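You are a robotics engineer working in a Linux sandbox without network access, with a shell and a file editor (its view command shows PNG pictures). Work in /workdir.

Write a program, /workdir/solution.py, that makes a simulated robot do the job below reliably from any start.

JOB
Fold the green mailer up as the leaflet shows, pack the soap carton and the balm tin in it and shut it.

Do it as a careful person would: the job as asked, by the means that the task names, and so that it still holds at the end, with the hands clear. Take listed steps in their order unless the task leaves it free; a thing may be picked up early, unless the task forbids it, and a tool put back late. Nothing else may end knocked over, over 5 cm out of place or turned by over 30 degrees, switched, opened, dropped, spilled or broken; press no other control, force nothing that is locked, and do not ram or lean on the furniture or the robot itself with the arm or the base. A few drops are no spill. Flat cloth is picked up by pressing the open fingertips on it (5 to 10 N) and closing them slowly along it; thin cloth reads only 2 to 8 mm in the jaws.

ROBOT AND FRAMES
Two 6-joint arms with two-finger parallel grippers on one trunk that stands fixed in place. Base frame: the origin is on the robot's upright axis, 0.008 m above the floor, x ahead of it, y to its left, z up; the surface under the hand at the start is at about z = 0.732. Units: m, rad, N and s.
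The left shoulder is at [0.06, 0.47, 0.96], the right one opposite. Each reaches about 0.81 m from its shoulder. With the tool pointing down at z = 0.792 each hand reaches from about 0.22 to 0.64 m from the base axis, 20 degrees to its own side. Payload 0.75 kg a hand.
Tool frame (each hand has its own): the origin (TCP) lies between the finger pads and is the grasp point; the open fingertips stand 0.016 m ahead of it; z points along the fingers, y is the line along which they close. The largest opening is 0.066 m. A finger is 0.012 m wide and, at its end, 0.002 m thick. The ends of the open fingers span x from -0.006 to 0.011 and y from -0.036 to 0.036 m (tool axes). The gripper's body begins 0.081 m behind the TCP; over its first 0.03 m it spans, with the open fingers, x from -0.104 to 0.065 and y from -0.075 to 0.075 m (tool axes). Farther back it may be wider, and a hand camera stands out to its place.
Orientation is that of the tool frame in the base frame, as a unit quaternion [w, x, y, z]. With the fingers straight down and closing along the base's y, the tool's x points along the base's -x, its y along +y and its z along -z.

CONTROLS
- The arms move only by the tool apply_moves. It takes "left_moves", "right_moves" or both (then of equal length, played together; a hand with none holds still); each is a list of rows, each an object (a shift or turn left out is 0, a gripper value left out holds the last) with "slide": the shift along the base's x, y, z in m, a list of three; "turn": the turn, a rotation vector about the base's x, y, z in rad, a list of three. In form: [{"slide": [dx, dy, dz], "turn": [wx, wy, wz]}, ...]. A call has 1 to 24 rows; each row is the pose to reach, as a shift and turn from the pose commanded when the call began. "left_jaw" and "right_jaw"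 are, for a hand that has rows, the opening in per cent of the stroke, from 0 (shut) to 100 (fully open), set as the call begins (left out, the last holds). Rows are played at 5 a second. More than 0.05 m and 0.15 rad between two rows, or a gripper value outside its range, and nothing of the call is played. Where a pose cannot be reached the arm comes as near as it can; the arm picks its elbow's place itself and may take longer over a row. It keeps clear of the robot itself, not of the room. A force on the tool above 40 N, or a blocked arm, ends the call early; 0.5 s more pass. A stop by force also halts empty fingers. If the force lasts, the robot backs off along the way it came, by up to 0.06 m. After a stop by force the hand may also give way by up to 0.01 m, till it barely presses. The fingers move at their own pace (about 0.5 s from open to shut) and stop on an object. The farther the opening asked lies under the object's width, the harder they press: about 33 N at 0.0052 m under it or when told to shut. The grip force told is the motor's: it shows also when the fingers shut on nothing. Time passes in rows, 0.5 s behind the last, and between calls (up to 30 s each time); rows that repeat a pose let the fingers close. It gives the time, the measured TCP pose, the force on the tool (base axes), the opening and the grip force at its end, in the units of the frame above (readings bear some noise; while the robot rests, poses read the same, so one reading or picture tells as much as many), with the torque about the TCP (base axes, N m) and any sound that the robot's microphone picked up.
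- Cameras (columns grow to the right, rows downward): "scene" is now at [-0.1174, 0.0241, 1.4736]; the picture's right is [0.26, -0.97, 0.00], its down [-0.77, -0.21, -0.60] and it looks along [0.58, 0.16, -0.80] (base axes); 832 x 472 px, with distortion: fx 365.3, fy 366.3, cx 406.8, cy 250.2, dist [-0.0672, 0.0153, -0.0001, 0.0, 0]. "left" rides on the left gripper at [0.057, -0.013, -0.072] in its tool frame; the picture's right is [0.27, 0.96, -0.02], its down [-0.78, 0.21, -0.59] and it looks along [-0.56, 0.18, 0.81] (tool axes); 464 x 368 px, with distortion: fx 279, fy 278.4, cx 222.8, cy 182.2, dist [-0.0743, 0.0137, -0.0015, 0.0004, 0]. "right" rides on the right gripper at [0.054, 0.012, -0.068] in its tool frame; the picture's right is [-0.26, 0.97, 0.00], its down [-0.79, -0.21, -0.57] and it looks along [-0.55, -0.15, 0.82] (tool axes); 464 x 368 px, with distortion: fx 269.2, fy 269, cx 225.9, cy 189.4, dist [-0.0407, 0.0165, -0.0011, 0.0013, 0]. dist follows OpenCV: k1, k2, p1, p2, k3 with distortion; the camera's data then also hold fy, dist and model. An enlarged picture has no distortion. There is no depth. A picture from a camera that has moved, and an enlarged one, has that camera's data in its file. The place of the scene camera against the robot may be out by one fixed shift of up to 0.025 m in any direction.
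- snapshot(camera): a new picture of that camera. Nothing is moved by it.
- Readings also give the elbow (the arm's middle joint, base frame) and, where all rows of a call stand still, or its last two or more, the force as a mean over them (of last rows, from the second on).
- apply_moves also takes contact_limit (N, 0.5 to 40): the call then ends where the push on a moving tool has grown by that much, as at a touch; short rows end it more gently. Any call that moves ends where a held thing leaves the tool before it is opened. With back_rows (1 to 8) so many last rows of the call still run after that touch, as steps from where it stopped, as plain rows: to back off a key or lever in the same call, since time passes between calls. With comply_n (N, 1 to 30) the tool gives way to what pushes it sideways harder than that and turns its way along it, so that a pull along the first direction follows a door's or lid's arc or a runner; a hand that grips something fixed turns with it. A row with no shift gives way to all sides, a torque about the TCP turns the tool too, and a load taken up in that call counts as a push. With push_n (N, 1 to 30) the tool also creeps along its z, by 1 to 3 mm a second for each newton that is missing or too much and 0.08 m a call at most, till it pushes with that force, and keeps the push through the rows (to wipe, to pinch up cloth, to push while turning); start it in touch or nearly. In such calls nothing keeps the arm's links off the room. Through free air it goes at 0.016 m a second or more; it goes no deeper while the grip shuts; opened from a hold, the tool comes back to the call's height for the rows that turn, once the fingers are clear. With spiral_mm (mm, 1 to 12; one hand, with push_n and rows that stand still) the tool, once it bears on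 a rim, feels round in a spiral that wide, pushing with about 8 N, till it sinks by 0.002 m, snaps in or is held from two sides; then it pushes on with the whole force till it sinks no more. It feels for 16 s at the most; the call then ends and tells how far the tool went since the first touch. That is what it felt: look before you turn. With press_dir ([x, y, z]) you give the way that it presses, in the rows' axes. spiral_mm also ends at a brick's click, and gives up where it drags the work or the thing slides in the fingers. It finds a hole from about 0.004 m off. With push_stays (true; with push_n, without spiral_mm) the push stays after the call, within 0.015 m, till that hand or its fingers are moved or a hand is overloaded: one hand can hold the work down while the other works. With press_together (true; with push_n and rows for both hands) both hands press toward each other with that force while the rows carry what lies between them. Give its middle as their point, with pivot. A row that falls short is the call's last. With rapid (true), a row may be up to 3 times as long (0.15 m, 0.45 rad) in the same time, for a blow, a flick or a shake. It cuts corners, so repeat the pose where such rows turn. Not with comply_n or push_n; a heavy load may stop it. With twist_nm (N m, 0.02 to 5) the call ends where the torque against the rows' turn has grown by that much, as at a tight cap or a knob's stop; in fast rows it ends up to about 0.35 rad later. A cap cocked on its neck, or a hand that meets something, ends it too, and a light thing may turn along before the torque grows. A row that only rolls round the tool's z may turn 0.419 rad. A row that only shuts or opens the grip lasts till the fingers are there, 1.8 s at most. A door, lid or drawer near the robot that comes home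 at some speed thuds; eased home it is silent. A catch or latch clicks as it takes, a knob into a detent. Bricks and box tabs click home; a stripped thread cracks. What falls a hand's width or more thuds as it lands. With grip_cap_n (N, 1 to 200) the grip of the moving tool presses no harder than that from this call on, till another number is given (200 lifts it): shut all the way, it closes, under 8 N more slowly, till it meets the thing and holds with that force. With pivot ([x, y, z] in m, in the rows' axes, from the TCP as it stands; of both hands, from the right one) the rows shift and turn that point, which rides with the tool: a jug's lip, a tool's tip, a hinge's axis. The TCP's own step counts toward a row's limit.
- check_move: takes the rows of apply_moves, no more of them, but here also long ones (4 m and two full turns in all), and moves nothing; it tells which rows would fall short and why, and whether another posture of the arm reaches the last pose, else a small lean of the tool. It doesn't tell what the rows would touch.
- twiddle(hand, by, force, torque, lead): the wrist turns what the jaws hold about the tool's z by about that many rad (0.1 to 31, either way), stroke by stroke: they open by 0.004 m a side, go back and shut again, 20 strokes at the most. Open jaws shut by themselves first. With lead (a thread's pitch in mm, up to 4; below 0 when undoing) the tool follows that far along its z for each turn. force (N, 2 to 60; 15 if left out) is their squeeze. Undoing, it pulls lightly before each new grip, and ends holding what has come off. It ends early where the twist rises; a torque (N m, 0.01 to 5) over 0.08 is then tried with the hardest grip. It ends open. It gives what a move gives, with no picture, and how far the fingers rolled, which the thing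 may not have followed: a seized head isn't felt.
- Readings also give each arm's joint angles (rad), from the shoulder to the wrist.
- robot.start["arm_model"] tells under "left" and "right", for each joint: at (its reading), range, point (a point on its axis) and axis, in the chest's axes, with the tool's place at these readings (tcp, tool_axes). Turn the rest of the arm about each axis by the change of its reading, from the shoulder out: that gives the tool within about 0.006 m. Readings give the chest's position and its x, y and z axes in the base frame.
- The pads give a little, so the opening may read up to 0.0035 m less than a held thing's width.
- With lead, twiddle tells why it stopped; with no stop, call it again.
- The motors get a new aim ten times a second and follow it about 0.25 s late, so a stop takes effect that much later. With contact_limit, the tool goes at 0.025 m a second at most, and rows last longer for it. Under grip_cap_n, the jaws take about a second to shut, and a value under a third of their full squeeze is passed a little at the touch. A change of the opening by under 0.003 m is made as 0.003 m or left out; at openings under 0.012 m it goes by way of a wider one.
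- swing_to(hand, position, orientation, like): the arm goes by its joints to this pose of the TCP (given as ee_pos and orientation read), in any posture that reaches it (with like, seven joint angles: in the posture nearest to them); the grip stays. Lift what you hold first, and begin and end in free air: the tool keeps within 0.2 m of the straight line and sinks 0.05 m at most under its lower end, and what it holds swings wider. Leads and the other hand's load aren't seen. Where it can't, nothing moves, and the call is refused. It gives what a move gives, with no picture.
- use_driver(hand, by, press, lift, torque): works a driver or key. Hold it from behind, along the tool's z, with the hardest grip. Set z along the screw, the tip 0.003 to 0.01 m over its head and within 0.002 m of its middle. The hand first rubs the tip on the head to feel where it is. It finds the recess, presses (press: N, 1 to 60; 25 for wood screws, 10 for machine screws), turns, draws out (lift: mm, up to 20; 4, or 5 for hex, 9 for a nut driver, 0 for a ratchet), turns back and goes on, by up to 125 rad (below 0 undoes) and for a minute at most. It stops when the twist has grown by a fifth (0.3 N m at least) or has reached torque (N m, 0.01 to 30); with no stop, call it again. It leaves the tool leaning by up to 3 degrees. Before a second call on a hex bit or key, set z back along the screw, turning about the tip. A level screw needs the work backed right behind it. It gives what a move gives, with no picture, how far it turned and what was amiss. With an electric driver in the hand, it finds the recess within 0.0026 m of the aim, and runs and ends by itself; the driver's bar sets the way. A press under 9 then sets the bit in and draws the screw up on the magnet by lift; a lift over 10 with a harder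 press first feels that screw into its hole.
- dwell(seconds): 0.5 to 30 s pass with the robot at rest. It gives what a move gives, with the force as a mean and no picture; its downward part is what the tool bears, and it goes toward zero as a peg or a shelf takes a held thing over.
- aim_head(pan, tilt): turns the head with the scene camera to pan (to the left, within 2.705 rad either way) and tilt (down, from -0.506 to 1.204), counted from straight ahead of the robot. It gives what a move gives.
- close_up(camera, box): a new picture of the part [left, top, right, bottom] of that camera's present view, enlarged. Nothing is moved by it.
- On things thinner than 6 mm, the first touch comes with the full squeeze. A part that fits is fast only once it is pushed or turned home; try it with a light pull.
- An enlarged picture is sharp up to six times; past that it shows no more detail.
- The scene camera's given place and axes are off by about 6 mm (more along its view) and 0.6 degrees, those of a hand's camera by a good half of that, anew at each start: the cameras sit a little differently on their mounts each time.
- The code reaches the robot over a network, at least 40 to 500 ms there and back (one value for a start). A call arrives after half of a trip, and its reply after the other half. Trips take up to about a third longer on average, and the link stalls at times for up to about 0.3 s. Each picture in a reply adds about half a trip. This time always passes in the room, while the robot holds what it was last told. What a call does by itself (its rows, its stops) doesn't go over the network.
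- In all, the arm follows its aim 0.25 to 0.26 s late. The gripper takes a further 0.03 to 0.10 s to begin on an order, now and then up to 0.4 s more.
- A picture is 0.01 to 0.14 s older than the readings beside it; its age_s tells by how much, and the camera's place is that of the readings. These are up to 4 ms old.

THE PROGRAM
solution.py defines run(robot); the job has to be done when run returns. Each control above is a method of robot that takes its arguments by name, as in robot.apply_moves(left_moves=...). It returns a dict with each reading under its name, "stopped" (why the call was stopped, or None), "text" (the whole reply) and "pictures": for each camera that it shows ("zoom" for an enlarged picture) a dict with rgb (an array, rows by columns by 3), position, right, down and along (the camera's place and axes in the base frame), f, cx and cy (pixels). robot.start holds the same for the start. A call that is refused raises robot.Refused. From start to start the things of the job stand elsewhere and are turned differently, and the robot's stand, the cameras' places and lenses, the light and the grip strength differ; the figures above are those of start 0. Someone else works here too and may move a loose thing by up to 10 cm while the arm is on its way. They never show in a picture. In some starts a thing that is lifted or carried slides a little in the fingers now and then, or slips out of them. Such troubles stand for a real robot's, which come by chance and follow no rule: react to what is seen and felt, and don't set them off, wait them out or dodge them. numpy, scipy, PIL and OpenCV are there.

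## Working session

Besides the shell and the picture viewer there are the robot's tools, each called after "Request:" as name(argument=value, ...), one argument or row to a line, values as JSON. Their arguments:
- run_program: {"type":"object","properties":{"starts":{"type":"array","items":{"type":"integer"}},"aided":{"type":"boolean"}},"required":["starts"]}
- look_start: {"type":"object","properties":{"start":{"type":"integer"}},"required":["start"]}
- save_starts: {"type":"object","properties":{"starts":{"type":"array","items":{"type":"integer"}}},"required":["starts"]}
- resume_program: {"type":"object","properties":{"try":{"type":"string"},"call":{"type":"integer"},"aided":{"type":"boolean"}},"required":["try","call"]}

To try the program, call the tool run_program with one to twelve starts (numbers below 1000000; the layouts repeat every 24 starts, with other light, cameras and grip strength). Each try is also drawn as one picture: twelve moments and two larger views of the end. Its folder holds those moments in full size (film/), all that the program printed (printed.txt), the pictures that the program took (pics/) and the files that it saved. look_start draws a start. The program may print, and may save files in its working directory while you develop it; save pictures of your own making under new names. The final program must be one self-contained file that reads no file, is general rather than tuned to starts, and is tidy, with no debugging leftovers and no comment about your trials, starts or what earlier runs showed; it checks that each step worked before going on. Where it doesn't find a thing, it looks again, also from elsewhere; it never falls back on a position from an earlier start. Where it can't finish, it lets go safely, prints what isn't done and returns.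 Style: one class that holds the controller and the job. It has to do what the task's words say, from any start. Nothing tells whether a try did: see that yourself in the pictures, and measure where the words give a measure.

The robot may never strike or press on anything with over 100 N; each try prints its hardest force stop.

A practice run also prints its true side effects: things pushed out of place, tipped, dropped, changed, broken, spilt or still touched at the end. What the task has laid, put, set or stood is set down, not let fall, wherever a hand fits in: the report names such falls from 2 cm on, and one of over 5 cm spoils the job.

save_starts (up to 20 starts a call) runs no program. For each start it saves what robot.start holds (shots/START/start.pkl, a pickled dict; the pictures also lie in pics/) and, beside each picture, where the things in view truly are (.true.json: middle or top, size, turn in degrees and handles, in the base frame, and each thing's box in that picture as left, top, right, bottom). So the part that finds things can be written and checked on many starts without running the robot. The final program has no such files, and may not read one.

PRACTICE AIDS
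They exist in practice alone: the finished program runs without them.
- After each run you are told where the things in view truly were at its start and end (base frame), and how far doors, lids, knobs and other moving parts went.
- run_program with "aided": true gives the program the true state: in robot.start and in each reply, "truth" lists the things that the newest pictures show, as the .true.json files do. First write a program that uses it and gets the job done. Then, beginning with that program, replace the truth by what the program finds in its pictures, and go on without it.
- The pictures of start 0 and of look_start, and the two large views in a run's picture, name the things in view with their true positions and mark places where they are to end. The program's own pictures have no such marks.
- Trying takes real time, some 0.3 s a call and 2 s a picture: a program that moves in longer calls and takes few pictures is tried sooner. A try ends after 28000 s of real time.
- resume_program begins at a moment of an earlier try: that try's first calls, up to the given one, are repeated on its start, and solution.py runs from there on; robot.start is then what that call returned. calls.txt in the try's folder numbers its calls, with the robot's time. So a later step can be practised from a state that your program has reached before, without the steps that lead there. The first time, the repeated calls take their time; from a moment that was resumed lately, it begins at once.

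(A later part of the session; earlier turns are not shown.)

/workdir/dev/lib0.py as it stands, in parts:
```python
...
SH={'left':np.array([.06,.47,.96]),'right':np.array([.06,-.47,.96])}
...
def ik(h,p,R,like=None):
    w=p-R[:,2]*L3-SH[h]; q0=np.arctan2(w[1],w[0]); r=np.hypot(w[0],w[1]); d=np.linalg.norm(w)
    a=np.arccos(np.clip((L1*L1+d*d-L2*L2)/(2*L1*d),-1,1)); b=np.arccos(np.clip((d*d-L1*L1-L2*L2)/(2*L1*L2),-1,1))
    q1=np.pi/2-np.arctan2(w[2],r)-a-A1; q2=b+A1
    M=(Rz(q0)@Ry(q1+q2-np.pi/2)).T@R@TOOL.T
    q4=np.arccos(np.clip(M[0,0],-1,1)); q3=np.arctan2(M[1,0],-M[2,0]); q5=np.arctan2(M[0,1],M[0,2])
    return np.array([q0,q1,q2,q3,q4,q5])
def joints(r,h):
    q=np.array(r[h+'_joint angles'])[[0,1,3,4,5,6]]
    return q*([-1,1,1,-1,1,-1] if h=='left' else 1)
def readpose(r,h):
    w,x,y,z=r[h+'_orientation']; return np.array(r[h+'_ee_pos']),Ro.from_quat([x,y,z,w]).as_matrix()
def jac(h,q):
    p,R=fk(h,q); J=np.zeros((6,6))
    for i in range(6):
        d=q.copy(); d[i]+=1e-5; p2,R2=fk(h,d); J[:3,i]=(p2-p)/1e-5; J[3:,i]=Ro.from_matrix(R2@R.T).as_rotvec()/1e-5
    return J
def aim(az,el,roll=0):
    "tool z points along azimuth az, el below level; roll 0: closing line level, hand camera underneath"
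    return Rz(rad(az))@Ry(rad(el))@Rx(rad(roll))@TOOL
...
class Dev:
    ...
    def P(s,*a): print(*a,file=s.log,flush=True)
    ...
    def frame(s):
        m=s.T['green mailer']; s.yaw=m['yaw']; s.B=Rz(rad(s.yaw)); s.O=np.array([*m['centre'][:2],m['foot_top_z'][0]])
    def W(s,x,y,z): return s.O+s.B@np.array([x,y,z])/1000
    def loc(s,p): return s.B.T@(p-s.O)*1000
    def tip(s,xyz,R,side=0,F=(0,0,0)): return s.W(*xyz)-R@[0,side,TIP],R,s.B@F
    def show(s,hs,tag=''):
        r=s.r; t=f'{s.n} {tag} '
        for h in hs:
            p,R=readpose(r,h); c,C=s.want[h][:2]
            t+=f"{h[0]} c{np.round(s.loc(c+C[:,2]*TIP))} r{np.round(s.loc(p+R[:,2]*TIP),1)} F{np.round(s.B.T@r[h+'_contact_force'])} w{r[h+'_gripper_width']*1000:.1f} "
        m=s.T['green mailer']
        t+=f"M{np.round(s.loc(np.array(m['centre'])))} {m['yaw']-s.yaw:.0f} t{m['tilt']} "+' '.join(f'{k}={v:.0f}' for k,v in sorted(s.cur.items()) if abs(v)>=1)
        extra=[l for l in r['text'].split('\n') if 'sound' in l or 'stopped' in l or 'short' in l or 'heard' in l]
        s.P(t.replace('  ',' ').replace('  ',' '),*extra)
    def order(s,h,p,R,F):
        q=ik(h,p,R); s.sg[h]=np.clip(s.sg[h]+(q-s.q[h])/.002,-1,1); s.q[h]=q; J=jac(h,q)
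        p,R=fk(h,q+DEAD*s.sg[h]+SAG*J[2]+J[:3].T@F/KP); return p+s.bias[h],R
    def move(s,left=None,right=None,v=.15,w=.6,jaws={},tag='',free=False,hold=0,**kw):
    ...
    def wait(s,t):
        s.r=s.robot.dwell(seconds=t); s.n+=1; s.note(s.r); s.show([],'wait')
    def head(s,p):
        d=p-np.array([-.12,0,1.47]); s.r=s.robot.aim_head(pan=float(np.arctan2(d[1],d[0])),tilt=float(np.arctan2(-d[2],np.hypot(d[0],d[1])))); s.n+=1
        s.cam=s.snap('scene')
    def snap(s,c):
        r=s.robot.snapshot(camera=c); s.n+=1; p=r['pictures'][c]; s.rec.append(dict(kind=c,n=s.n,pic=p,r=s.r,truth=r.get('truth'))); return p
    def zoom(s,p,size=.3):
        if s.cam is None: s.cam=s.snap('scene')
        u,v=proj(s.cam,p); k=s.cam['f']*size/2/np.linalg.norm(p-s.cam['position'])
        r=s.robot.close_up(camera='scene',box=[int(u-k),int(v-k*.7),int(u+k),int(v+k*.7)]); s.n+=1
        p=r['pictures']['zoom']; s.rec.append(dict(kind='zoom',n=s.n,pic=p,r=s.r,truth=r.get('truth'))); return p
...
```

Request:
run_program(
  starts=[1],
  aided=true,
)

```text
start 1: the program ran to its end; ended at 74 s after 33 calls; force stops 1, the hardest at 46 N; side effects: none; picture: runs/009_start1/film.png
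truly, at the start (base frame, m): green mailer middle [0.377, 0.041, 0.738], turned -134.0 degrees; soap carton middle [0.357, -0.359, 0.754], turned -40.0 degrees; green mailer inside top [0.38, 0.038, 0.74], turned -134.0 degrees; balm tin middle [0.383, -0.293, 0.753], turned 168.0 degrees; order board middle [0.377, -0.323, 0.741], turned -40.0 degrees; green mailer front wall middle [0.314, 0.102, 0.738], turned to 0.0 degrees (shut 90.0, open 0.0); green mailer right outer wall middle [0.29, -0.049, 0.738], turned to -0.0 degrees (shut 90.0, open 0.0); green mailer right front ear middle [0.235, 0.019, 0.738], turned to -0.0 degrees (shut 90.0, open 0.0); green mailer back wall middle [0.441, -0.021, 0.738], turned to -0.0 degrees (shut 90.0, open 0.0); green mailer left front ear middle [0.395, 0.184, 0.738], turned to -0.0 degrees (shut 90.0, open 0.0); green mailer left outer wall middle [0.464, 0.131, 0.738], turned to -0.0 degrees (shut 90.0, open 0.0); green mailer right wall top middle [0.266, -0.074, 0.738], turned to 0.0 degrees (shut 90.0, open 0.0); green mailer right back ear middle [0.36, -0.102, 0.738], turned to 0.0 degrees (shut 90.0, open 0.0); green mailer left back ear middle [0.52, 0.063, 0.738], turned to 0.0 degrees (shut 90.0, open 0.0); green mailer left wall top middle [0.489, 0.156, 0.738], turned to 0.0 degrees (shut 90.0, open 0.0); green mailer right inner wall middle [0.242, -0.099, 0.738], turned to 0.0 degrees (shut 90.0, open 0.0)
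truly, at the end (base frame, m): green mailer middle [0.378, 0.042, 0.738], turned -134.0 degrees; soap carton middle [0.357, -0.359, 0.754], turned -40.0 degrees; green mailer inside top [0.381, 0.039, 0.74], turned -134.0 degrees; balm tin middle [0.383, -0.293, 0.753], turned 168.0 degrees; green mailer right outer wall middle [0.291, -0.048, 0.738], turned to 0.0 degrees (shut 90.0, open 0.0); green mailer right wall top middle [0.267, -0.073, 0.738], turned to 0.3 degrees (shut 90.0, open 0.0); green mailer right back ear middle [0.36, -0.101, 0.738], turned to 0.0 degrees (shut 90.0, open 0.0); green mailer right inner wall middle [0.243, -0.097, 0.739], turned to -0.0 degrees (shut 90.0, open 0.0); green mailer right front ear middle [0.236, 0.02, 0.738], turned to 0.0 degrees (shut 90.0, open 0.0); green mailer back wall middle [0.442, -0.019, 0.738], turned to 0.0 degrees (shut 90.0, open 0.0); green mailer right lid wing middle [0.43, -0.155, 0.738], turned to 0.0 degrees (shut 90.0, open 0.0); green mailer front wall middle [0.315, 0.103, 0.738], turned to 0.0 degrees (shut 90.0, open 0.0); green mailer left front ear middle [0.396, 0.185, 0.738], turned to -0.0 degrees (shut 90.0, open 0.0); green mailer lid middle [0.503, -0.08, 0.738], turned to -0.0 degrees (shut 90.0, open 0.0); green mailer left back ear middle [0.521, 0.064, 0.738], turned to 0.0 degrees (shut 90.0, open 0.0); green mailer left outer wall middle [0.466, 0.132, 0.738], turned to 0.0 degrees (shut 90.0, open 0.0)
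truly, parts that move: green mailer front wall turns from 90 (shut) to 0 (open) degrees: 0 at the start, 0 to 0 on the way, 0 at the end; green mailer right outer wall turns from 90 (shut) to 0 (open) degrees: -0 at the start, -0 to -0 on the way, 0 at the end; green mailer right front ear turns from 90 (shut) to 0 (open) degrees: -0 at the start, -0 to -0 on the way, 0 at the end; green mailer back wall turns from 90 (shut) to 0 (open) degrees: -0 at the start, -0 to -0 on the way, 0 at the end; green mailer left front ear turns from 90 (shut) to 0 (open) degrees: -0 at the start, -0 to -0 on the way, -0 at the end; green mailer left outer wall turns from 90 (shut) to 0 (open) degrees: -0 at the start, -0 to -0 on the way, 0 at the end; green mailer right wall top turns from 90 (shut) to 0 (open) degrees: 0 at the start, 0 to 0.3 on the way, 0.3 at the end; green mailer right back ear turns from 90 (shut) to 0 (open) degrees: 0 at the start, 0 to 0 on the way, 0 at the end
```

```bash
cd /workdir; cat $(ls -d runs/* | tail -1)/log.txt | cut -c1-200
```

```text
3 l c[ -50. -140. 120.] r[ -49.7 -139.1 116.1] F[ 1. 11. -3.] w0.0 r c[110. 15. 120.] r[110.2 14.4 120.6] F[13. 3. 2.] w0.0 M[0. 0. 1.] 0 t0 
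4 l c[ -50. -140. 25.] r[ -50. -139.9 22.7] F[-0. 2. 4.] w0.0 r c[110. 15. 25.] r[109.5 14.5 24.4] F[-3. -1. 4.] w0.0 M[0. 0. 1.] 0 t0 
5 l c[ -50. -140. -3.] r[ -50.6 -142.1 -2.8] F[-1. -5. 23.] w0.0 r c[110. 15. 0.] r[115.6 16.1 1.5] F[12. 2. 34.] w0.0 M[-2. 1. 1.] 0 t0 
7 l c[ -50. -130. 0.] r[ -50.7 -137.9 -2.4] F[ -2. -21. 20.] w0.0 M[-2. 1. 1.] 0 t0 
8 l c[ -50. -125. 0.] r[ -50.2 -131.8 -2.4] F[ -0. -19. 15.] w0.0 M[-2. 1. 1.] 0 t0 
9 l c[ -49. -125. -2.] r[ -48.9 -125.3 -2.2] F[ 1. 7. -3.] w0.0 M[-1. 0. 1.] 0 t0  stopped in row 1 (right hand): the force on the tool passed its limit at 46 N (the readings are from after the stop);
10 l c[ -50. -115. 0.] r[ -50.6 -120.6 0. ] F[-1. -8. 3.] w0.0 M[-1. 0. 1.] 0 t0 
11 l c[ -50. -114. 10.] r[ -51.2 -117.7 11.5] F[ 0. -1. -8.] w0.0 M[-1. 0. 1.] 0 t0 
12 l c[ -50. -111. 20.] r[ -51. -115.3 20.6] F[ 0. -0. -8.] w0.0 M[-1. 0. 1.] 0 t0 
13 l c[ -50. -107. 29.] r[ -50.5 -111.1 29.6] F[ 0. -0. -8.] w0.0 M[-1. 0. 1.] 0 t0 
14 l c[ -50. -101. 37.] r[ -50.6 -105.8 38.3] F[ 1. -1. -9.] w0.0 M[-1. 0. 1.] 0 t0 
15 l c[-50. -94. 44.] r[-49.9 -97.9 45.3] F[ 1. -1. -8.] w0.0 M[-1. 0. 1.] 0 t0 
16 l c[ -50. -117. 60.] r[ -49.9 -121. 61. ] F[ 1. 10. -6.] w0.0 M[-1. 0. 1.] 0 t0 
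17 l c[ -50. -111. 8.] r[ -50.5 -115.7 9.9] F[-0. -9. 2.] w0.0 M[-1. 0. 1.] 0 t0 
18 to60 l c[-50. -82. 45.] r[-50.2 -86.3 47. ] F[ 0. -10. 2.] w0.0 M[-1. 0. 1.] 0 t0 
19 l c[ -50. -108. 9.] r[ -50.3 -112.6 9.8] F[0. 2. 5.] w0.0 M[-1. 0. 1.] 0 t0 
20 to90 l c[-50. -57. 52.] r[-50.7 -60.7 54. ] F[ -2. -10. 2.] w0.0 M[-1. 0. 1.] 0 t0 
21 l c[ -50. -102. 26.] r[ -50. -106.5 26.7] F[-0. 4. 2.] w0.0 M[-1. 0. 1.] 0 t0 
22 wait M[-1. 0. 1.] 0 t0 
23 to110 l c[-50. -39. 49.] r[-51.1 -42.8 51.2] F[ -1. -13. 2.] w0.0 M[-1. 0. 1.] 0 t0 
24 l c[-50. -90. 40.] r[-50.5 -94.8 41.8] F[ 2. 12. -6.] w0.0 M[-1. 0. 1.] 0 t0 
25 to125 l c[-50. -27. 43.] r[-50.8 -30.5 45.4] F[ -1. -13. 2.] w0.0 M[-1. 0. 1.] 0 t0 
27 l c[-50. -82. 45.] r[-51. -87. 45.7] F[ 1. 13. -7.] w0.0 M[-1. 0. 1.] 0 t0 
28 to135 l c[-50. -20. 37.] r[-50.9 -24.8 39. ] F[ -1. -13. 2.] w0.0 M[-1. 0. 1.] 0 t0 
29 l c[-50. -74. 49.] r[-51.3 -80.1 49.7] F[ 1. 12. -6.] w0.0 M[-1. 0. 1.] 0 t0 
30 wait M[-1. 0. 1.] 0 t0 
31 wait M[-1. 0. 1.] 0 t0 
32 l c[ -50. -180. 120.] r[ -50.3 -183.3 123. ] F[ 1. 9. -4.] w0.0 M[-1. 0. 1.] 0 t0 
```

```bash
cd /workdir; cat > tmp/id.py <<'E'
import sys; sys.path.insert(0,'dev')
from lib0 import *
rec=[r for r in pickle.load(open('runs/009_start1/rec.pkl','rb')) if r['kind']=='move']
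f=lambda v,k=0:' '.join(f'%5.{k}f'%x for x in v)
for h in SH:
  for r in rec[:5]:
    q=joints(r['r'],h); qc=ik(h,r['cmd'][h][0]-r['bias'][h],r['cmd'][h][1]); J=jac(h,q)
    print(h[0],f((qc-q-SAG*J[2])*1000),'|',f(-J[:3].T@r['r'][h+'_contact_force'],1),'|',f(-J[3:].T@r['r'][h+'_moment'],1))
E
python3 tmp/id.py
python3 - <<'E'
s=open('dev/lib0.py').read()
a=s.index("    def show(s,"); b=s.index("    def order(s,")
s=s[:a]+'''    def show(s,hs,tag=''):
        r=s.r; t=f'{s.n} {tag} '; f=lambda v:','.join('%d'%round(x) for x in v)
        for h in hs:
            p,R=readpose(r,h); c,C=s.want[h][:2]; a=s.loc(p+R[:,2]*TIP)
            t+=f"{h[0]} {f(a)} e{f(a-s.loc(c+C[:,2]*TIP))} F{f(s.B.T@r[h+'_contact_force'])} w{r[h+'_gripper_width']*1000:.0f} "
        m=s.T['green mailer']
        t+=f"M{f(s.loc(np.array(m['centre'])))},{m['yaw']-s.yaw:.0f},{m['tilt']} "+' '.join(f'{k}={v:.0f}' for k,v in sorted(s.cur.items()) if abs(v)>=1)
        s.P(t,*[l[:150] for l in r['text'].split('\\n') if any(w in l for w in('sound','stopped','short','heard','click'))])
'''+s[b:]
open('dev/lib0.py','w').write(s)
E
cat > dev/e3.py <<'E'
def job(d):
    d.head(d.W(0,0,0))
    RL=aim(d.yaw+90,78,90); RR=aim(60,78,90); x=-50
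    d.move(left=d.tip((x,-140,120),RL),right=d.tip((110,15,120),RR),jaws={'left':0,'right':0},free=True)
    d.move(left=d.tip((x,-140,25),RL),right=d.tip((110,15,25),RR),free=True)
    d.move(left=d.tip((x,-140,-3),RL),right=d.tip((110,15,1),RR,F=(0,0,-10)),v=.03)
    for y in(-125,-122,-119): d.move(left=d.tip((x,y,-2),RL),v=.03)
    arc=lambda a,r:d.tip((x,-60-r*np.cos(rad(a)),r*np.sin(rad(a))-3),RL)
    for a in(10,30,50): d.move(left=[arc(a-10,58),arc(a,58)],v=.03)
    d.move(left=arc(45,85),v=.05)
    d.move(left=[arc(20,85),arc(5,75),arc(8,55)],v=.08)
    for a,back in((60,10),(90,30),(110,50),(125,60),(140,70)):
        d.move(left=[arc(b,54) for b in np.linspace(back,a,5)],v=.08,hold=1,tag=f'to{a}')
        if a==125: d.zoom(d.W(0,0,50),.4)
        if a==110:
            d.move(left=[arc(b,54) for b in np.linspace(a,back,3)],v=.08,hold=1)
            d.move(left=[arc(b,54) for b in np.linspace(back,a,5)],v=.08,hold=1,tag=f'to{a}'); d.wait(10)
        d.move(left=[arc(b,54) for b in np.linspace(a,back,3)],v=.08,hold=1)
        if a==90: d.wait(5)
    d.wait(5);d.wait(20); d.show(SH)
    d.move(left=d.tip((x,-180,120),RL))
    d.zoom(d.W(0,0,50),.4)
E
cat dev/lib0.py dev/e3.py > solution.py;  python3 dev/dry.py 1
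```

```text
l     3   -24    10    -4     3     2 |   0.1  -0.1   3.5   0.0   2.1   0.0 |   0.0  -0.3  -0.3  -0.1  -0.3  -0.1
l    -2     3    10    16     1   -24 |  -0.2   1.9   1.7  -0.0   0.5   0.0 |  -0.1  -0.2  -0.2   0.1  -0.2   0.1
l    -2    20     3    22   -10   -27 |  -0.0   7.9   2.3  -0.0  -0.1   0.0 |  -0.1  -0.4  -0.4  -0.0  -0.4   0.1
l    -1    13   -10    13   -21   -15 |   0.2   3.2  -5.7   0.1  -3.5  -0.0 |   0.0  -0.0  -0.0  -0.1  -0.0  -0.0
l     1    12    -7    13   -22   -13 |   0.5   1.9  -5.4   0.1  -3.2  -0.0 |  -0.0   0.1   0.1  -0.1   0.1  -0.0
r    -1    10    -2     4   -12     1 |   0.2  -0.2  -3.8   0.1  -2.5  -0.0 |  -0.0  -0.4  -0.4  -0.1  -0.4  -0.0
r    -1     8    11     7    -4    -5 |  -0.1   2.4   2.4  -0.0   0.9   0.0 |  -0.0  -0.3  -0.3   0.0  -0.3   0.0
r     1    55    13     7   -11    -9 |  -0.6  13.8   3.5  -0.1  -1.1   0.0 |   0.1  -0.3  -0.3  -0.1  -0.3  -0.1
r     1    53    13     7   -11    -9 |   0.4  14.3   3.5   0.1  -1.3   0.0 |   0.0  -0.4  -0.4  -0.0  -0.4  -0.0
r     1    53    13     7   -11    -9 |   0.0  14.7   3.4   0.0  -1.4   0.0 |   0.0  -0.4  -0.4  -0.1  -0.4  -0.0
```

Request:
run_program(
  starts=[1],
  aided=true,
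)

```text
start 1: the program ran to its end; ended at 88 s after 32 calls; force stops 0; side effects: order box right side is still touched; picture: runs/010_start1/film.png
truly, at the start (base frame, m): green mailer middle [0.377, 0.041, 0.738], turned -134.0 degrees; soap carton middle [0.357, -0.359, 0.754], turned -40.0 degrees; green mailer inside top [0.38, 0.038, 0.74], turned -134.0 degrees; balm tin middle [0.383, -0.293, 0.753], turned 168.0 degrees; order board middle [0.377, -0.323, 0.741], turned -40.0 degrees; green mailer front wall middle [0.314, 0.102, 0.738], turned to 0.0 degrees (shut 90.0, open 0.0); green mailer right outer wall middle [0.29, -0.049, 0.738], turned to -0.0 degrees (shut 90.0, open 0.0); green mailer right front ear middle [0.235, 0.019, 0.738], turned to -0.0 degrees (shut 90.0, open 0.0); green mailer back wall middle [0.441, -0.021, 0.738], turned to -0.0 degrees (shut 90.0, open 0.0); green mailer left front ear middle [0.395, 0.184, 0.738], turned to -0.0 degrees (shut 90.0, open 0.0); green mailer left outer wall middle [0.464, 0.131, 0.738], turned to -0.0 degrees (shut 90.0, open 0.0); green mailer right wall top middle [0.266, -0.074, 0.738], turned to 0.0 degrees (shut 90.0, open 0.0); green mailer right back ear middle [0.36, -0.102, 0.738], turned to 0.0 degrees (shut 90.0, open 0.0); green mailer left back ear middle [0.52, 0.063, 0.738], turned to 0.0 degrees (shut 90.0, open 0.0); green mailer left wall top middle [0.489, 0.156, 0.738], turned to 0.0 degrees (shut 90.0, open 0.0); green mailer right inner wall middle [0.242, -0.099, 0.738], turned to 0.0 degrees (shut 90.0, open 0.0)
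truly, at the end (base frame, m): green mailer middle [0.378, 0.043, 0.738], turned -134.0 degrees; soap carton middle [0.357, -0.359, 0.754], turned -40.0 degrees; green mailer inside top [0.381, 0.04, 0.74], turned -134.0 degrees; balm tin middle [0.383, -0.293, 0.753], turned 168.0 degrees; green mailer right outer wall middle [0.291, -0.047, 0.738], turned to -0.0 degrees (shut 90.0, open 0.0); green mailer right wall top middle [0.267, -0.073, 0.738], turned to 0.2 degrees (shut 90.0, open 0.0); green mailer right back ear middle [0.361, -0.1, 0.738], turned to 0.0 degrees (shut 90.0, open 0.0); green mailer right inner wall middle [0.243, -0.097, 0.738], turned to -0.0 degrees (shut 90.0, open 0.0); green mailer right front ear middle [0.236, 0.02, 0.738], turned to 0.0 degrees (shut 90.0, open 0.0); green mailer back wall middle [0.442, -0.019, 0.738], turned to 0.0 degrees (shut 90.0, open 0.0); green mailer right lid wing middle [0.431, -0.155, 0.738], turned to 0.0 degrees (shut 90.0, open 0.0); green mailer front wall middle [0.315, 0.103, 0.738], turned to -0.0 degrees (shut 90.0, open 0.0); green mailer left front ear middle [0.396, 0.185, 0.738], turned to -0.0 degrees (shut 90.0, open 0.0); green mailer lid middle [0.504, -0.079, 0.738], turned to -0.0 degrees (shut 90.0, open 0.0); green mailer left outer wall middle [0.465, 0.133, 0.738], turned to -0.0 degrees (shut 90.0, open 0.0); green mailer left back ear middle [0.52, 0.065, 0.738], turned to -0.0 degrees (shut 90.0, open 0.0)
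truly, parts that move: green mailer front wall turns from 90 (shut) to 0 (open) degrees: 0 at the start, 0 to 0 on the way, -0 at the end; green mailer right outer wall turns from 90 (shut) to 0 (open) degrees: -0 at the start, -0 to -0 on the way, -0 at the end; green mailer right front ear turns from 90 (shut) to 0 (open) degrees: -0 at the start, -0 to -0 on the way, 0 at the end; green mailer back wall turns from 90 (shut) to 0 (open) degrees: -0 at the start, -0 to -0 on the way, 0 at the end; green mailer left front ear turns from 90 (shut) to 0 (open) degrees: -0 at the start, -0 to -0 on the way, -0 at the end; green mailer left outer wall turns from 90 (shut) to 0 (open) degrees: -0 at the start, -0 to -0 on the way, -0 at the end; green mailer right wall top turns from 90 (shut) to 0 (open) degrees: 0 at the start, 0 to 0.2 on the way, 0.2 at the end; green mailer right back ear turns from 90 (shut) to 0 (open) degrees: 0 at the start, 0 to 0 on the way, 0 at the end
```

```bash
cd /workdir; cat $(ls -d runs/* | tail -1)/log.txt | cut -c1-200
```

```text
3  l -50,-139,116 e0,1,-4 F1,11,-3 w0 r 110,14,121 e0,-1,1 F13,3,2 w0 M0,0,1,0,0 
4  l -50,-140,23 e0,0,-2 F0,2,4 w0 r 110,15,24 e0,0,-1 F-3,-1,4 w0 M0,0,1,0,0 
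5  l -51,-141,-3 e-1,-1,0 F-1,-8,16 w0 r 114,16,2 e4,1,1 F9,0,23 w0 M-1,0,1,0,0 
6  l -50,-132,-2 e0,-7,0 F-2,-23,22 w0 M-1,0,1,0,0 
7  l -50,-127,-2 e0,-5,0 F0,-18,15 w0 M-1,0,1,0,0 
8  l -49,-123,-2 e1,-4,0 F-1,-19,16 w0 M-1,0,1,0,0 
9  l -49,-116,6 e1,1,-2 F0,0,-8 w0 M-1,0,1,0,0 
10  l -49,-110,24 e1,0,-2 F0,0,-8 w0 M-1,0,1,0,0 
11  l -50,-98,39 e0,-1,-2 F0,0,-9 w0 M-1,0,1,0,0 
12  l -50,-120,55 e0,0,-2 F1,10,-7 w0 M-1,0,1,0,0 
13  l -49,-116,4 e1,-1,-1 F-1,-10,4 w0 M-1,0,1,0,0 
14 to60 l -49,-87,42 e1,0,-2 F0,-8,1 w0 M-1,0,1,0,0 
15  l -50,-114,4 e0,-1,-2 F0,2,5 w0 M-1,0,1,0,0 
16 to90 l -50,-60,51 e0,0,0 F0,-11,1 w0 M-1,0,1,0,0 
17  l -49,-107,22 e1,0,-2 F0,3,2 w0 M-1,0,1,0,0 
18 wait M-1,0,1,0,0 
19 to110 l -49,-41,47 e1,1,-1 F-1,-11,2 w0 M-1,0,1,0,0 
20  l -50,-95,35 e0,-1,-3 F0,12,-7 w0 M-1,0,1,0,0 
21 to110 l -50,-42,47 e0,0,-1 F-2,-11,3 w0 M-1,0,1,0,0 
22 wait M-1,0,1,0,0 
23  l -50,-95,36 e0,0,-2 F0,12,-5 w0 M-1,0,1,0,0 
24 to125 l -50,-29,41 e0,1,0 F-2,-12,2 w0 M-1,0,1,0,0 
26  l -50,-87,42 e0,0,-2 F0,12,-6 w0 M-1,0,1,0,0 
27 to140 l -50,-18,31 e0,0,-1 F-1,-14,2 w0 M-1,0,1,0,0 
28  l -51,-79,45 e-1,-1,-2 F0,12,-5 w0 M-1,0,1,0,0 
29 wait M-1,0,1,0,0 
30 wait M-2,-1,1,0,0 
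30  l -51,-79,45 e-1,-1,-2 F2,11,-5 w0 r 113,15,1 e3,0,0 F8,2,22 w0 M-2,-1,1,0,0 
31  l -50,-180,120 e0,0,0 F0,9,-3 w0 M-2,-1,1,0,0 
```

```bash
cd /workdir; python3 - <<'E'
s=open('dev/e3.py').read()
a=s.index("    d.move(left=d.tip((x,-140,-3)"); b=s.index("    d.move(left=arc(45,85)")
s=s[:a]+'''    d.move(left=d.tip((x,-130,-1),RL),right=d.tip((110,15,2),RR,F=(0,0,-3)),v=.03)
    for y in range(-122,-90,3):
        d.move(left=d.tip((x,y,-.5),RL),v=.03)
        my=d.loc(np.array(d.T['green mailer']['centre']))[1]
        if my>2.5: break
    d.snap('left')
    arc=lambda a,r:d.tip((x,y+60-r*np.cos(rad(a)),r*np.sin(rad(a))-.5),RL)
    for a in(10,30,50): d.move(left=[arc(a-10,59),arc(a,59)],v=.03)
    y-=3
    if d.cur.get('fW',9)<5: return
'''+s[b:]
open('dev/e3.py','w').write(s)
E
cat dev/lib0.py dev/e3.py > solution.py;  python3 dev/dry.py 1
```

```text
(no output)
```

Request:
run_program(
  starts=[1],
  aided=true,
)

```text
start 1: the program ran to its end; ended at 18 s after 14 calls; force stops 0; side effects: order box right side is still touched; picture: runs/011_start1/film.png
truly, at the start (base frame, m): green mailer middle [0.377, 0.041, 0.738], turned -134.0 degrees; soap carton middle [0.357, -0.359, 0.754], turned -40.0 degrees; green mailer inside top [0.38, 0.038, 0.74], turned -134.0 degrees; balm tin middle [0.383, -0.293, 0.753], turned 168.0 degrees; order board middle [0.377, -0.323, 0.741], turned -40.0 degrees; green mailer front wall middle [0.314, 0.102, 0.738], turned to 0.0 degrees (shut 90.0, open 0.0); green mailer right outer wall middle [0.29, -0.049, 0.738], turned to -0.0 degrees (shut 90.0, open 0.0); green mailer right front ear middle [0.235, 0.019, 0.738], turned to -0.0 degrees (shut 90.0, open 0.0); green mailer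 back wall middle [0.441, -0.021, 0.738], turned to -0.0 degrees (shut 90.0, open 0.0); green mailer left front ear middle [0.395, 0.184, 0.738], turned to -0.0 degrees (shut 90.0, open 0.0); green mailer left outer wall middle [0.464, 0.131, 0.738], turned to -0.0 degrees (shut 90.0, open 0.0); green mailer right wall top middle [0.266, -0.074, 0.738], turned to 0.0 degrees (shut 90.0, open 0.0); green mailer right back ear middle [0.36, -0.102, 0.738], turned to 0.0 degrees (shut 90.0, open 0.0); green mailer left back ear middle [0.52, 0.063, 0.738], turned to 0.0 degrees (shut 90.0, open 0.0); green mailer left wall top middle [0.489, 0.156, 0.738], turned to 0.0 degrees (shut 90.0, open 0.0); green mailer right inner wall middle [0.242, -0.099, 0.738], turned to 0.0 degrees (shut 90.0, open 0.0)
truly, at the end (base frame, m): green mailer middle [0.384, 0.039, 0.738], turned -137.0 degrees; soap carton middle [0.357, -0.359, 0.754], turned -40.0 degrees; green mailer inside top [0.387, 0.036, 0.74], turned -137.0 degrees; balm tin middle [0.383, -0.293, 0.753], turned 168.0 degrees; green mailer right outer wall middle [0.293, -0.046, 0.738], turned to -0.0 degrees (shut 90.0, open 0.0); green mailer right wall top middle [0.267, -0.07, 0.738], turned to 0.0 degrees (shut 90.0, open 0.0); green mailer right back ear middle [0.359, -0.103, 0.738], turned to 0.0 degrees (shut 90.0, open 0.0); green mailer front wall middle [0.324, 0.103, 0.738], turned to 0.1 degrees (shut 90.0, open 0.0); green mailer right inner wall middle [0.242, -0.094, 0.738], turned to -0.0 degrees (shut 90.0, open 0.0); green mailer left front ear middle [0.409, 0.18, 0.738], turned to 0.0 degrees (shut 90.0, open 0.0); green mailer right front ear middle [0.241, 0.024, 0.738], turned to 0.0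 degrees (shut 90.0, open 0.0); green mailer back wall middle [0.444, -0.026, 0.738], turned to -0.0 degrees (shut 90.0, open 0.0); green mailer left outer wall middle [0.476, 0.124, 0.738], turned to 0.0 degrees (shut 90.0, open 0.0); green mailer right lid wing middle [0.426, -0.161, 0.738], turned to 0.0 degrees (shut 90.0, open 0.0); green mailer left wall top middle [0.501, 0.148, 0.738], turned to 0.0 degrees (shut 90.0, open 0.0); green mailer left inner wall middle [0.526, 0.171, 0.738], turned to -0.0 degrees (shut 90.0, open 0.0)
truly, parts that move: green mailer front wall turns from 90 (shut) to 0 (open) degrees: 0 at the start, 0 to 0.1 on the way, 0.1 at the end; green mailer right outer wall turns from 90 (shut) to 0 (open) degrees: -0 at the start, -0 to -0 on the way, -0 at the end; green mailer right front ear turns from 90 (shut) to 0 (open) degrees: -0 at the start, -0 to -0 on the way, 0 at the end; green mailer back wall turns from 90 (shut) to 0 (open) degrees: -0 at the start, -0 to -0 on the way, -0 at the end; green mailer left front ear turns from 90 (shut) to 0 (open) degrees: -0 at the start, -0 to -0 on the way, 0 at the end; green mailer left outer wall turns from 90 (shut) to 0 (open) degrees: -0 at the start, -0 to -0 on the way, 0 at the end; green mailer right wall top turns from 90 (shut) to 0 (open) degrees: 0 at the start, 0 to 0 on the way, 0 at the end; green mailer right back ear turns from 90 (shut) to 0 (open) degrees: 0 at the start, 0 to 0 on the way, 0 at the end
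```

```bash
cd /workdir; cat $(ls -d runs/* | tail -1)/log.txt | cut -c1-200
```

```text
3  l -50,-139,116 e0,1,-4 F1,11,-3 w0 r 110,14,120 e0,-1,0 F12,3,2 w0 M0,0,1,0,0 
4  l -51,-140,23 e-1,0,-2 F-1,2,4 w0 r 110,15,25 e0,0,0 F-3,-1,4 w0 M0,0,1,0,0 
5  l -50,-130,-3 e0,0,-2 F-1,-8,6 w0 r 113,15,2 e3,0,0 F9,0,13 w0 M-1,1,1,0,0 
6  l -49,-122,-2 e1,0,-1 F-1,-9,4 w0 M-1,1,1,0,0 
7  l -49,-119,-2 e1,0,-2 F-1,-10,4 w0 M-1,1,1,0,0 
8  l -49,-118,-2 e1,-2,-2 F-1,-13,5 w0 M-1,1,1,-1,0 
9  l -50,-117,-3 e0,-4,-2 F-1,-16,8 w0 M-1,1,1,-1,0 
10  l -50,-115,-2 e0,-5,-2 F-1,-17,12 w0 M-3,3,1,-1,0 
12  l -49,-108,8 e1,0,-2 F1,1,-8 w0 M-3,6,1,-3,0 
13  l -49,-101,27 e1,0,-2 F0,0,-8 w0 M-3,6,1,-3,0 
14  l -50,-88,43 e0,0,-2 F1,0,-7 w0 M-3,6,1,-3,0 
```

```bash
cd /workdir; python3 - <<'E'
s=open('dev/e3.py').read()
a=s.index("    d.move(left=d.tip((x,-130,-1)"); b=s.index("    d.move(left=arc(45,85)")
s=s[:a]+'''    d.move(left=d.tip((x,-130,-1),RL),right=d.tip((110,15,2),RR,F=(0,0,-8)),v=.03)
    for y,z in((-113,-1),(-111,1),(-109,4),(-107,10),(-102,20),(-96,30),(-88,40)):
        d.move(left=d.tip((x,y,z),RL),v=.03)
    fw=d.T['green mailer front wall']; y=d.loc(np.array(fw['pivot']))[1]+x*rad(d.T['green mailer']['yaw']-d.yaw)
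    arc=lambda a,r:d.tip((x,y-r*np.cos(rad(a)),r*np.sin(rad(a))-.5),RL)
    if d.cur.get('fW',9)<5: return
'''+s[b:]
open('dev/e3.py','w').write(s)
E
cat dev/lib0.py dev/e3.py > solution.py
```

```text
(no output)
```

Request:
run_program(
  starts=[1],
  aided=true,
)

```text
start 1: the program ran to its end; ended at 16 s after 12 calls; force stops 0; side effects: order box right side is still touched; picture: runs/012_start1/film.png
truly, at the start (base frame, m): green mailer middle [0.377, 0.041, 0.738], turned -134.0 degrees; soap carton middle [0.357, -0.359, 0.754], turned -40.0 degrees; green mailer inside top [0.38, 0.038, 0.74], turned -134.0 degrees; balm tin middle [0.383, -0.293, 0.753], turned 168.0 degrees; order board middle [0.377, -0.323, 0.741], turned -40.0 degrees; green mailer front wall middle [0.314, 0.102, 0.738], turned to 0.0 degrees (shut 90.0, open 0.0); green mailer right outer wall middle [0.29, -0.049, 0.738], turned to -0.0 degrees (shut 90.0, open 0.0); green mailer right front ear middle [0.235, 0.019, 0.738], turned to -0.0 degrees (shut 90.0, open 0.0); green mailer back wall middle [0.441, -0.021, 0.738], turned to -0.0 degrees (shut 90.0, open 0.0); green mailer left front ear middle [0.395, 0.184, 0.738], turned to -0.0 degrees (shut 90.0, open 0.0); green mailer left outer wall middle [0.464, 0.131, 0.738], turned to -0.0 degrees (shut 90.0, open 0.0); green mailer right wall top middle [0.266, -0.074, 0.738], turned to 0.0 degrees (shut 90.0, open 0.0); green mailer right back ear middle [0.36, -0.102, 0.738], turned to 0.0 degrees (shut 90.0, open 0.0); green mailer left back ear middle [0.52, 0.063, 0.738], turned to 0.0 degrees (shut 90.0, open 0.0); green mailer left wall top middle [0.489, 0.156, 0.738], turned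 to 0.0 degrees (shut 90.0, open 0.0); green mailer right inner wall middle [0.242, -0.099, 0.738], turned to 0.0 degrees (shut 90.0, open 0.0)
truly, at the end (base frame, m): green mailer middle [0.383, 0.04, 0.738], turned -137.0 degrees; soap carton middle [0.357, -0.359, 0.754], turned -40.0 degrees; green mailer inside top [0.386, 0.037, 0.74], turned -137.0 degrees; balm tin middle [0.383, -0.293, 0.753], turned 168.0 degrees; green mailer right outer wall middle [0.293, -0.046, 0.738], turned to -0.0 degrees (shut 90.0, open 0.0); green mailer right wall top middle [0.267, -0.07, 0.738], turned to 0.1 degrees (shut 90.0, open 0.0); green mailer right back ear middle [0.359, -0.102, 0.738], turned to 0.0 degrees (shut 90.0, open 0.0); green mailer front wall middle [0.323, 0.104, 0.738], turned to 0.2 degrees (shut 90.0, open 0.0); green mailer right inner wall middle [0.242, -0.093, 0.738], turned to -0.0 degrees (shut 90.0, open 0.0); green mailer left front ear middle [0.407, 0.182, 0.738], turned to 0.0 degrees (shut 90.0, open 0.0); green mailer right front ear middle [0.24, 0.024, 0.738], turned to 0.0 degrees (shut 90.0, open 0.0); green mailer back wall middle [0.444, -0.024, 0.738], turned to 0.0 degrees (shut 90.0, open 0.0); green mailer left outer wall middle [0.474, 0.126, 0.738], turned to -0.0 degrees (shut 90.0, open 0.0); green mailer right lid wing middle [0.427, -0.159, 0.738], turned to 0.0 degrees (shut 90.0, open 0.0); green mailer left wall top middle [0.5, 0.15, 0.738], turned to -0.0 degrees (shut 90.0, open 0.0); green mailer left inner wall middle [0.524, 0.173, 0.738], turned to -0.0 degrees (shut 90.0, open 0.0)
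truly, parts that move: green mailer front wall turns from 90 (shut) to 0 (open) degrees: 0 at the start, 0 to 0.2 on the way, 0.2 at the end; green mailer right outer wall turns from 90 (shut) to 0 (open) degrees: -0 at the start, -0 to -0 on the way, -0 at the end; green mailer right front ear turns from 90 (shut) to 0 (open) degrees: -0 at the start, -0 to -0 on the way, 0 at the end; green mailer back wall turns from 90 (shut) to 0 (open) degrees: -0 at the start, -0 to -0 on the way, 0 at the end; green mailer left front ear turns from 90 (shut) to 0 (open) degrees: -0 at the start, -0 to -0 on the way, 0 at the end; green mailer left outer wall turns from 90 (shut) to 0 (open) degrees: -0 at the start, -0 to -0 on the way, -0 at the end; green mailer right wall top turns from 90 (shut) to 0 (open) degrees: 0 at the start, 0 to 0.1 on the way, 0.1 at the end; green mailer right back ear turns from 90 (shut) to 0 (open) degrees: 0 at the start, 0 to 0 on the way, 0 at the end
```

```bash
cd /workdir; cat $(ls -d runs/* | tail -1)/log.txt | cut -c1-200
```

```text
3  l -49,-139,116 e1,1,-4 F2,11,-3 w0 r 110,14,121 e0,-1,1 F12,3,2 w0 M0,0,1,0,0 
4  l -51,-140,22 e-1,0,-3 F-1,1,4 w0 r 110,15,24 e0,0,-1 F-3,0,3 w0 M0,0,1,0,0 
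5  l -50,-129,-3 e0,1,-2 F-1,-8,6 w0 r 113,16,2 e3,1,0 F8,1,18 w0 M-1,0,1,0,0 
6  l -49,-118,-2 e1,-5,-1 F-1,-19,13 w0 M-2,1,1,0,0 
7  l -50,-115,-2 e0,-4,-3 F0,-10,2 w0 M-3,4,1,-2,0 
8  l -49,-109,2 e1,0,-2 F0,-1,-9 w0 M-3,5,1,-3,0 
9  l -49,-107,8 e1,0,-2 F0,-1,-9 w0 M-3,5,1,-3,0 
10  l -49,-102,18 e1,0,-2 F0,-1,-9 w0 M-3,5,1,-3,0 
11  l -49,-96,28 e1,0,-2 F0,0,-8 w0 M-3,5,1,-3,0 
12  l -49,-88,38 e1,0,-2 F1,0,-8 w0 M-3,5,1,-3,0 
```

```bash
cd /workdir; cat > dev/e4.py <<'E'
def job(d):
    d.head(d.W(0,0,0))
    RR=aim(d.yaw+180,85,0)
    for name,y,hinge,edge,e in(('left lid wing',185,-82,-137,31),('left back ear',84,-90,-144,65)):
        RL=aim(d.yaw,e,90); L=lambda x,z,F=(0,0,0):d.tip((x,y,z),RL,-.034,F)
        d.move(left=L(edge-15,100),right=d.tip((95,y,100),RR),jaws={'left':100,'right':60},free=True)
        d.move(left=L(edge-15,20),right=d.tip((95,y,20),RR),free=True)
        d.move(left=L(edge-15,-2),right=d.tip((95,y,3),RR,F=(0,0,-8)),v=.03)
        d.frame()
        for dx in(-4,1,6,10): d.move(left=L(edge+dx,0),v=.03)
        d.snap('left')
        for dx,z in((11,4),(12,8),(14,16),(22,32),(30,42)): d.move(left=L(edge+dx,z),v=.03)
        d.snap('left'); d.frame()
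        arc=lambda a,r:L(hinge-r*np.cos(rad(a)),r*np.sin(rad(a))+2)
        d.move(left=arc(30,85),v=.05,hold=2)
        if d.T['green mailer '+name]['now']<8: continue
        RL=aim(d.yaw,55,90); L=lambda x,z,F=(0,0,0):d.tip((x,y,z),RL,0,F)
        d.move(left=arc(30,100)); d.move(left=[arc(2,85),arc(3,50)],v=.08,jaws={'left':0})
        for a,back in((60,10),(90,30),(110,50),(110,50),(125,60),(140,70)):
            d.move(left=[arc(b,42) for b in np.linspace(back,a,5)],v=.08,hold=1,tag=f'to{a}')
            if a==125: d.wait(10)
            d.move(left=[arc(b,42) for b in np.linspace(a,back,3)],v=.08,hold=1)
        d.wait(20)
        d.move(left=arc(40,100))
E
cat dev/lib0.py dev/e4.py > solution.py;  python3 dev/dry.py 11
```

```text
Traceback (most recent call last):
  File "/workdir/dev/dry.py", line 27, in <module>
    os.chdir('/workdir/tmp'); import solution; solution.run(Dry(int(sys.argv[1])))
                                               ~~~~~~~~~~~~^^^^^^^^^^^^^^^^^^^^^^^
  File "/workdir/solution.py", line 118, in run
    try: job(d)
         ~~~^^^
  File "/workdir/solution.py", line 135, in job
    if d.T['green mailer '+name]['now']<8: continue
       ~~~^^^^^^^^^^^^^^^^^^^^^^
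KeyError: 'green mailer left lid wing'
```

Request:
run_program(
  starts=[11],
  aided=true,
)

```text
start 11: the program ran to its end; ended at 42 s after 33 calls; force stops 1, the hardest at 42 N; side effects: order box right back ear is still touched; picture: runs/013_start11/film.png
truly, at the start (base frame, m): green mailer middle [0.275, 0.033, 0.744], turned -94.0 degrees; soap carton middle [0.365, -0.319, 0.761], turned -160.0 degrees; green mailer inside top [0.279, 0.033, 0.746], turned -94.0 degrees; balm tin middle [0.283, -0.321, 0.761], turned -10.0 degrees; green mailer back wall middle [0.363, 0.027, 0.744], turned to -0.0 degrees (shut 90.0, open 0.0); green mailer right outer wall middle [0.265, -0.091, 0.744], turned to -0.0 degrees (shut 90.0, open 0.0); green mailer right back ear middle [0.352, -0.088, 0.744], turned to 0.0 degrees (shut 90.0, open 0.0); green mailer front wall middle [0.187, 0.04, 0.744], turned to 0.0 degrees (shut 90.0, open 0.0); green mailer right wall top middle [0.262, -0.126, 0.744], turned to 0.0 degrees (shut 90.0, open 0.0); green mailer left outer wall middle [0.284, 0.158, 0.744], turned to -0.0 degrees (shut 90.0, open 0.0); green mailer right inner wall middle [0.26, -0.16, 0.744], turned to 0.0 degrees (shut 90.0, open 0.0); green mailer lid middle [0.449, 0.02, 0.744], turned to -0.0 degrees (shut 90.0, open 0.0); green mailer left back ear middle [0.37, 0.141, 0.744], turned to 0.0 degrees (shut 90.0, open 0.0); green mailer right lid wing middle [0.441, -0.085, 0.744], turned to 0.0 degrees (shut 90.0, open 0.0); green mailer left front ear middle [0.197, 0.154, 0.744], turned to -0.0 degrees (shut 90.0, open 0.0); green mailer left wall top middle [0.287, 0.193, 0.744], turned to 0.0 degrees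 (shut 90.0, open 0.0)
truly, at the end (base frame, m): green mailer middle [0.27, 0.019, 0.744], turned -91.0 degrees; soap carton middle [0.365, -0.319, 0.761], turned -160.0 degrees; green mailer inside top [0.274, 0.019, 0.746], turned -91.0 degrees; balm tin middle [0.283, -0.321, 0.761], turned -10.0 degrees; green mailer right back ear middle [0.354, -0.098, 0.744], turned to -0.0 degrees (shut 90.0, open 0.0); green mailer left back ear middle [0.359, 0.132, 0.744], turned to -0.0 degrees (shut 90.0, open 0.0); green mailer right lid wing middle [0.442, -0.09, 0.744], turned to 0.1 degrees (shut 90.0, open 0.0); green mailer back wall middle [0.358, 0.017, 0.744], turned to -0.0 degrees (shut 90.0, open 0.0); green mailer left outer wall middle [0.272, 0.144, 0.744], turned to 0.0 degrees (shut 90.0, open 0.0); green mailer right outer wall middle [0.267, -0.106, 0.744], turned to 0.0 degrees (shut 90.0, open 0.0); green mailer left lid wing middle [0.447, 0.12, 0.744], turned to 0.2 degrees (shut 90.0, open 0.0); green mailer left wall top middle [0.273, 0.179, 0.744], turned to -0.0 degrees (shut 90.0, open 0.0); green mailer right wall top middle [0.266, -0.141, 0.744], turned to -0.0 degrees (shut 90.0, open 0.0); green mailer left inner wall middle [0.274, 0.213, 0.744], turned to -0.0 degrees (shut 90.0, open 0.0); green mailer lid middle [0.444, 0.015, 0.744], turned to 0.0 degrees (shut 90.0, open 0.0); green mailer right inner wall middle [0.265, -0.175, 0.744], turned to -0.0 degrees (shut 90.0, open 0.0)
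truly, parts that move: green mailer back wall turns from 90 (shut) to 0 (open) degrees: -0 at the start, -0 to -0 on the way, -0 at the end; green mailer right outer wall turns from 90 (shut) to 0 (open) degrees: -0 at the start, -0 to -0 on the way, 0 at the end; green mailer right back ear turns from 90 (shut) to 0 (open) degrees: 0 at the start, 0 to 0 on the way, -0 at the end; green mailer front wall turns from 90 (shut) to 0 (open) degrees: 0 at the start, 0 to 0 on the way, 0 at the end; green mailer right wall top turns from 90 (shut) to 0 (open) degrees: 0 at the start, 0 to 0 on the way, -0 at the end; green mailer left outer wall turns from 90 (shut) to 0 (open) degrees: -0 at the start, -0 to -0 on the way, 0 at the end; green mailer right inner wall turns from 90 (shut) to 0 (open) degrees: 0 at the start, 0 to 0 on the way, -0 at the end; green mailer lid turns from 90 (shut) to 0 (open) degrees: -0 at the start, -0 to -0 on the way, 0 at the end
```

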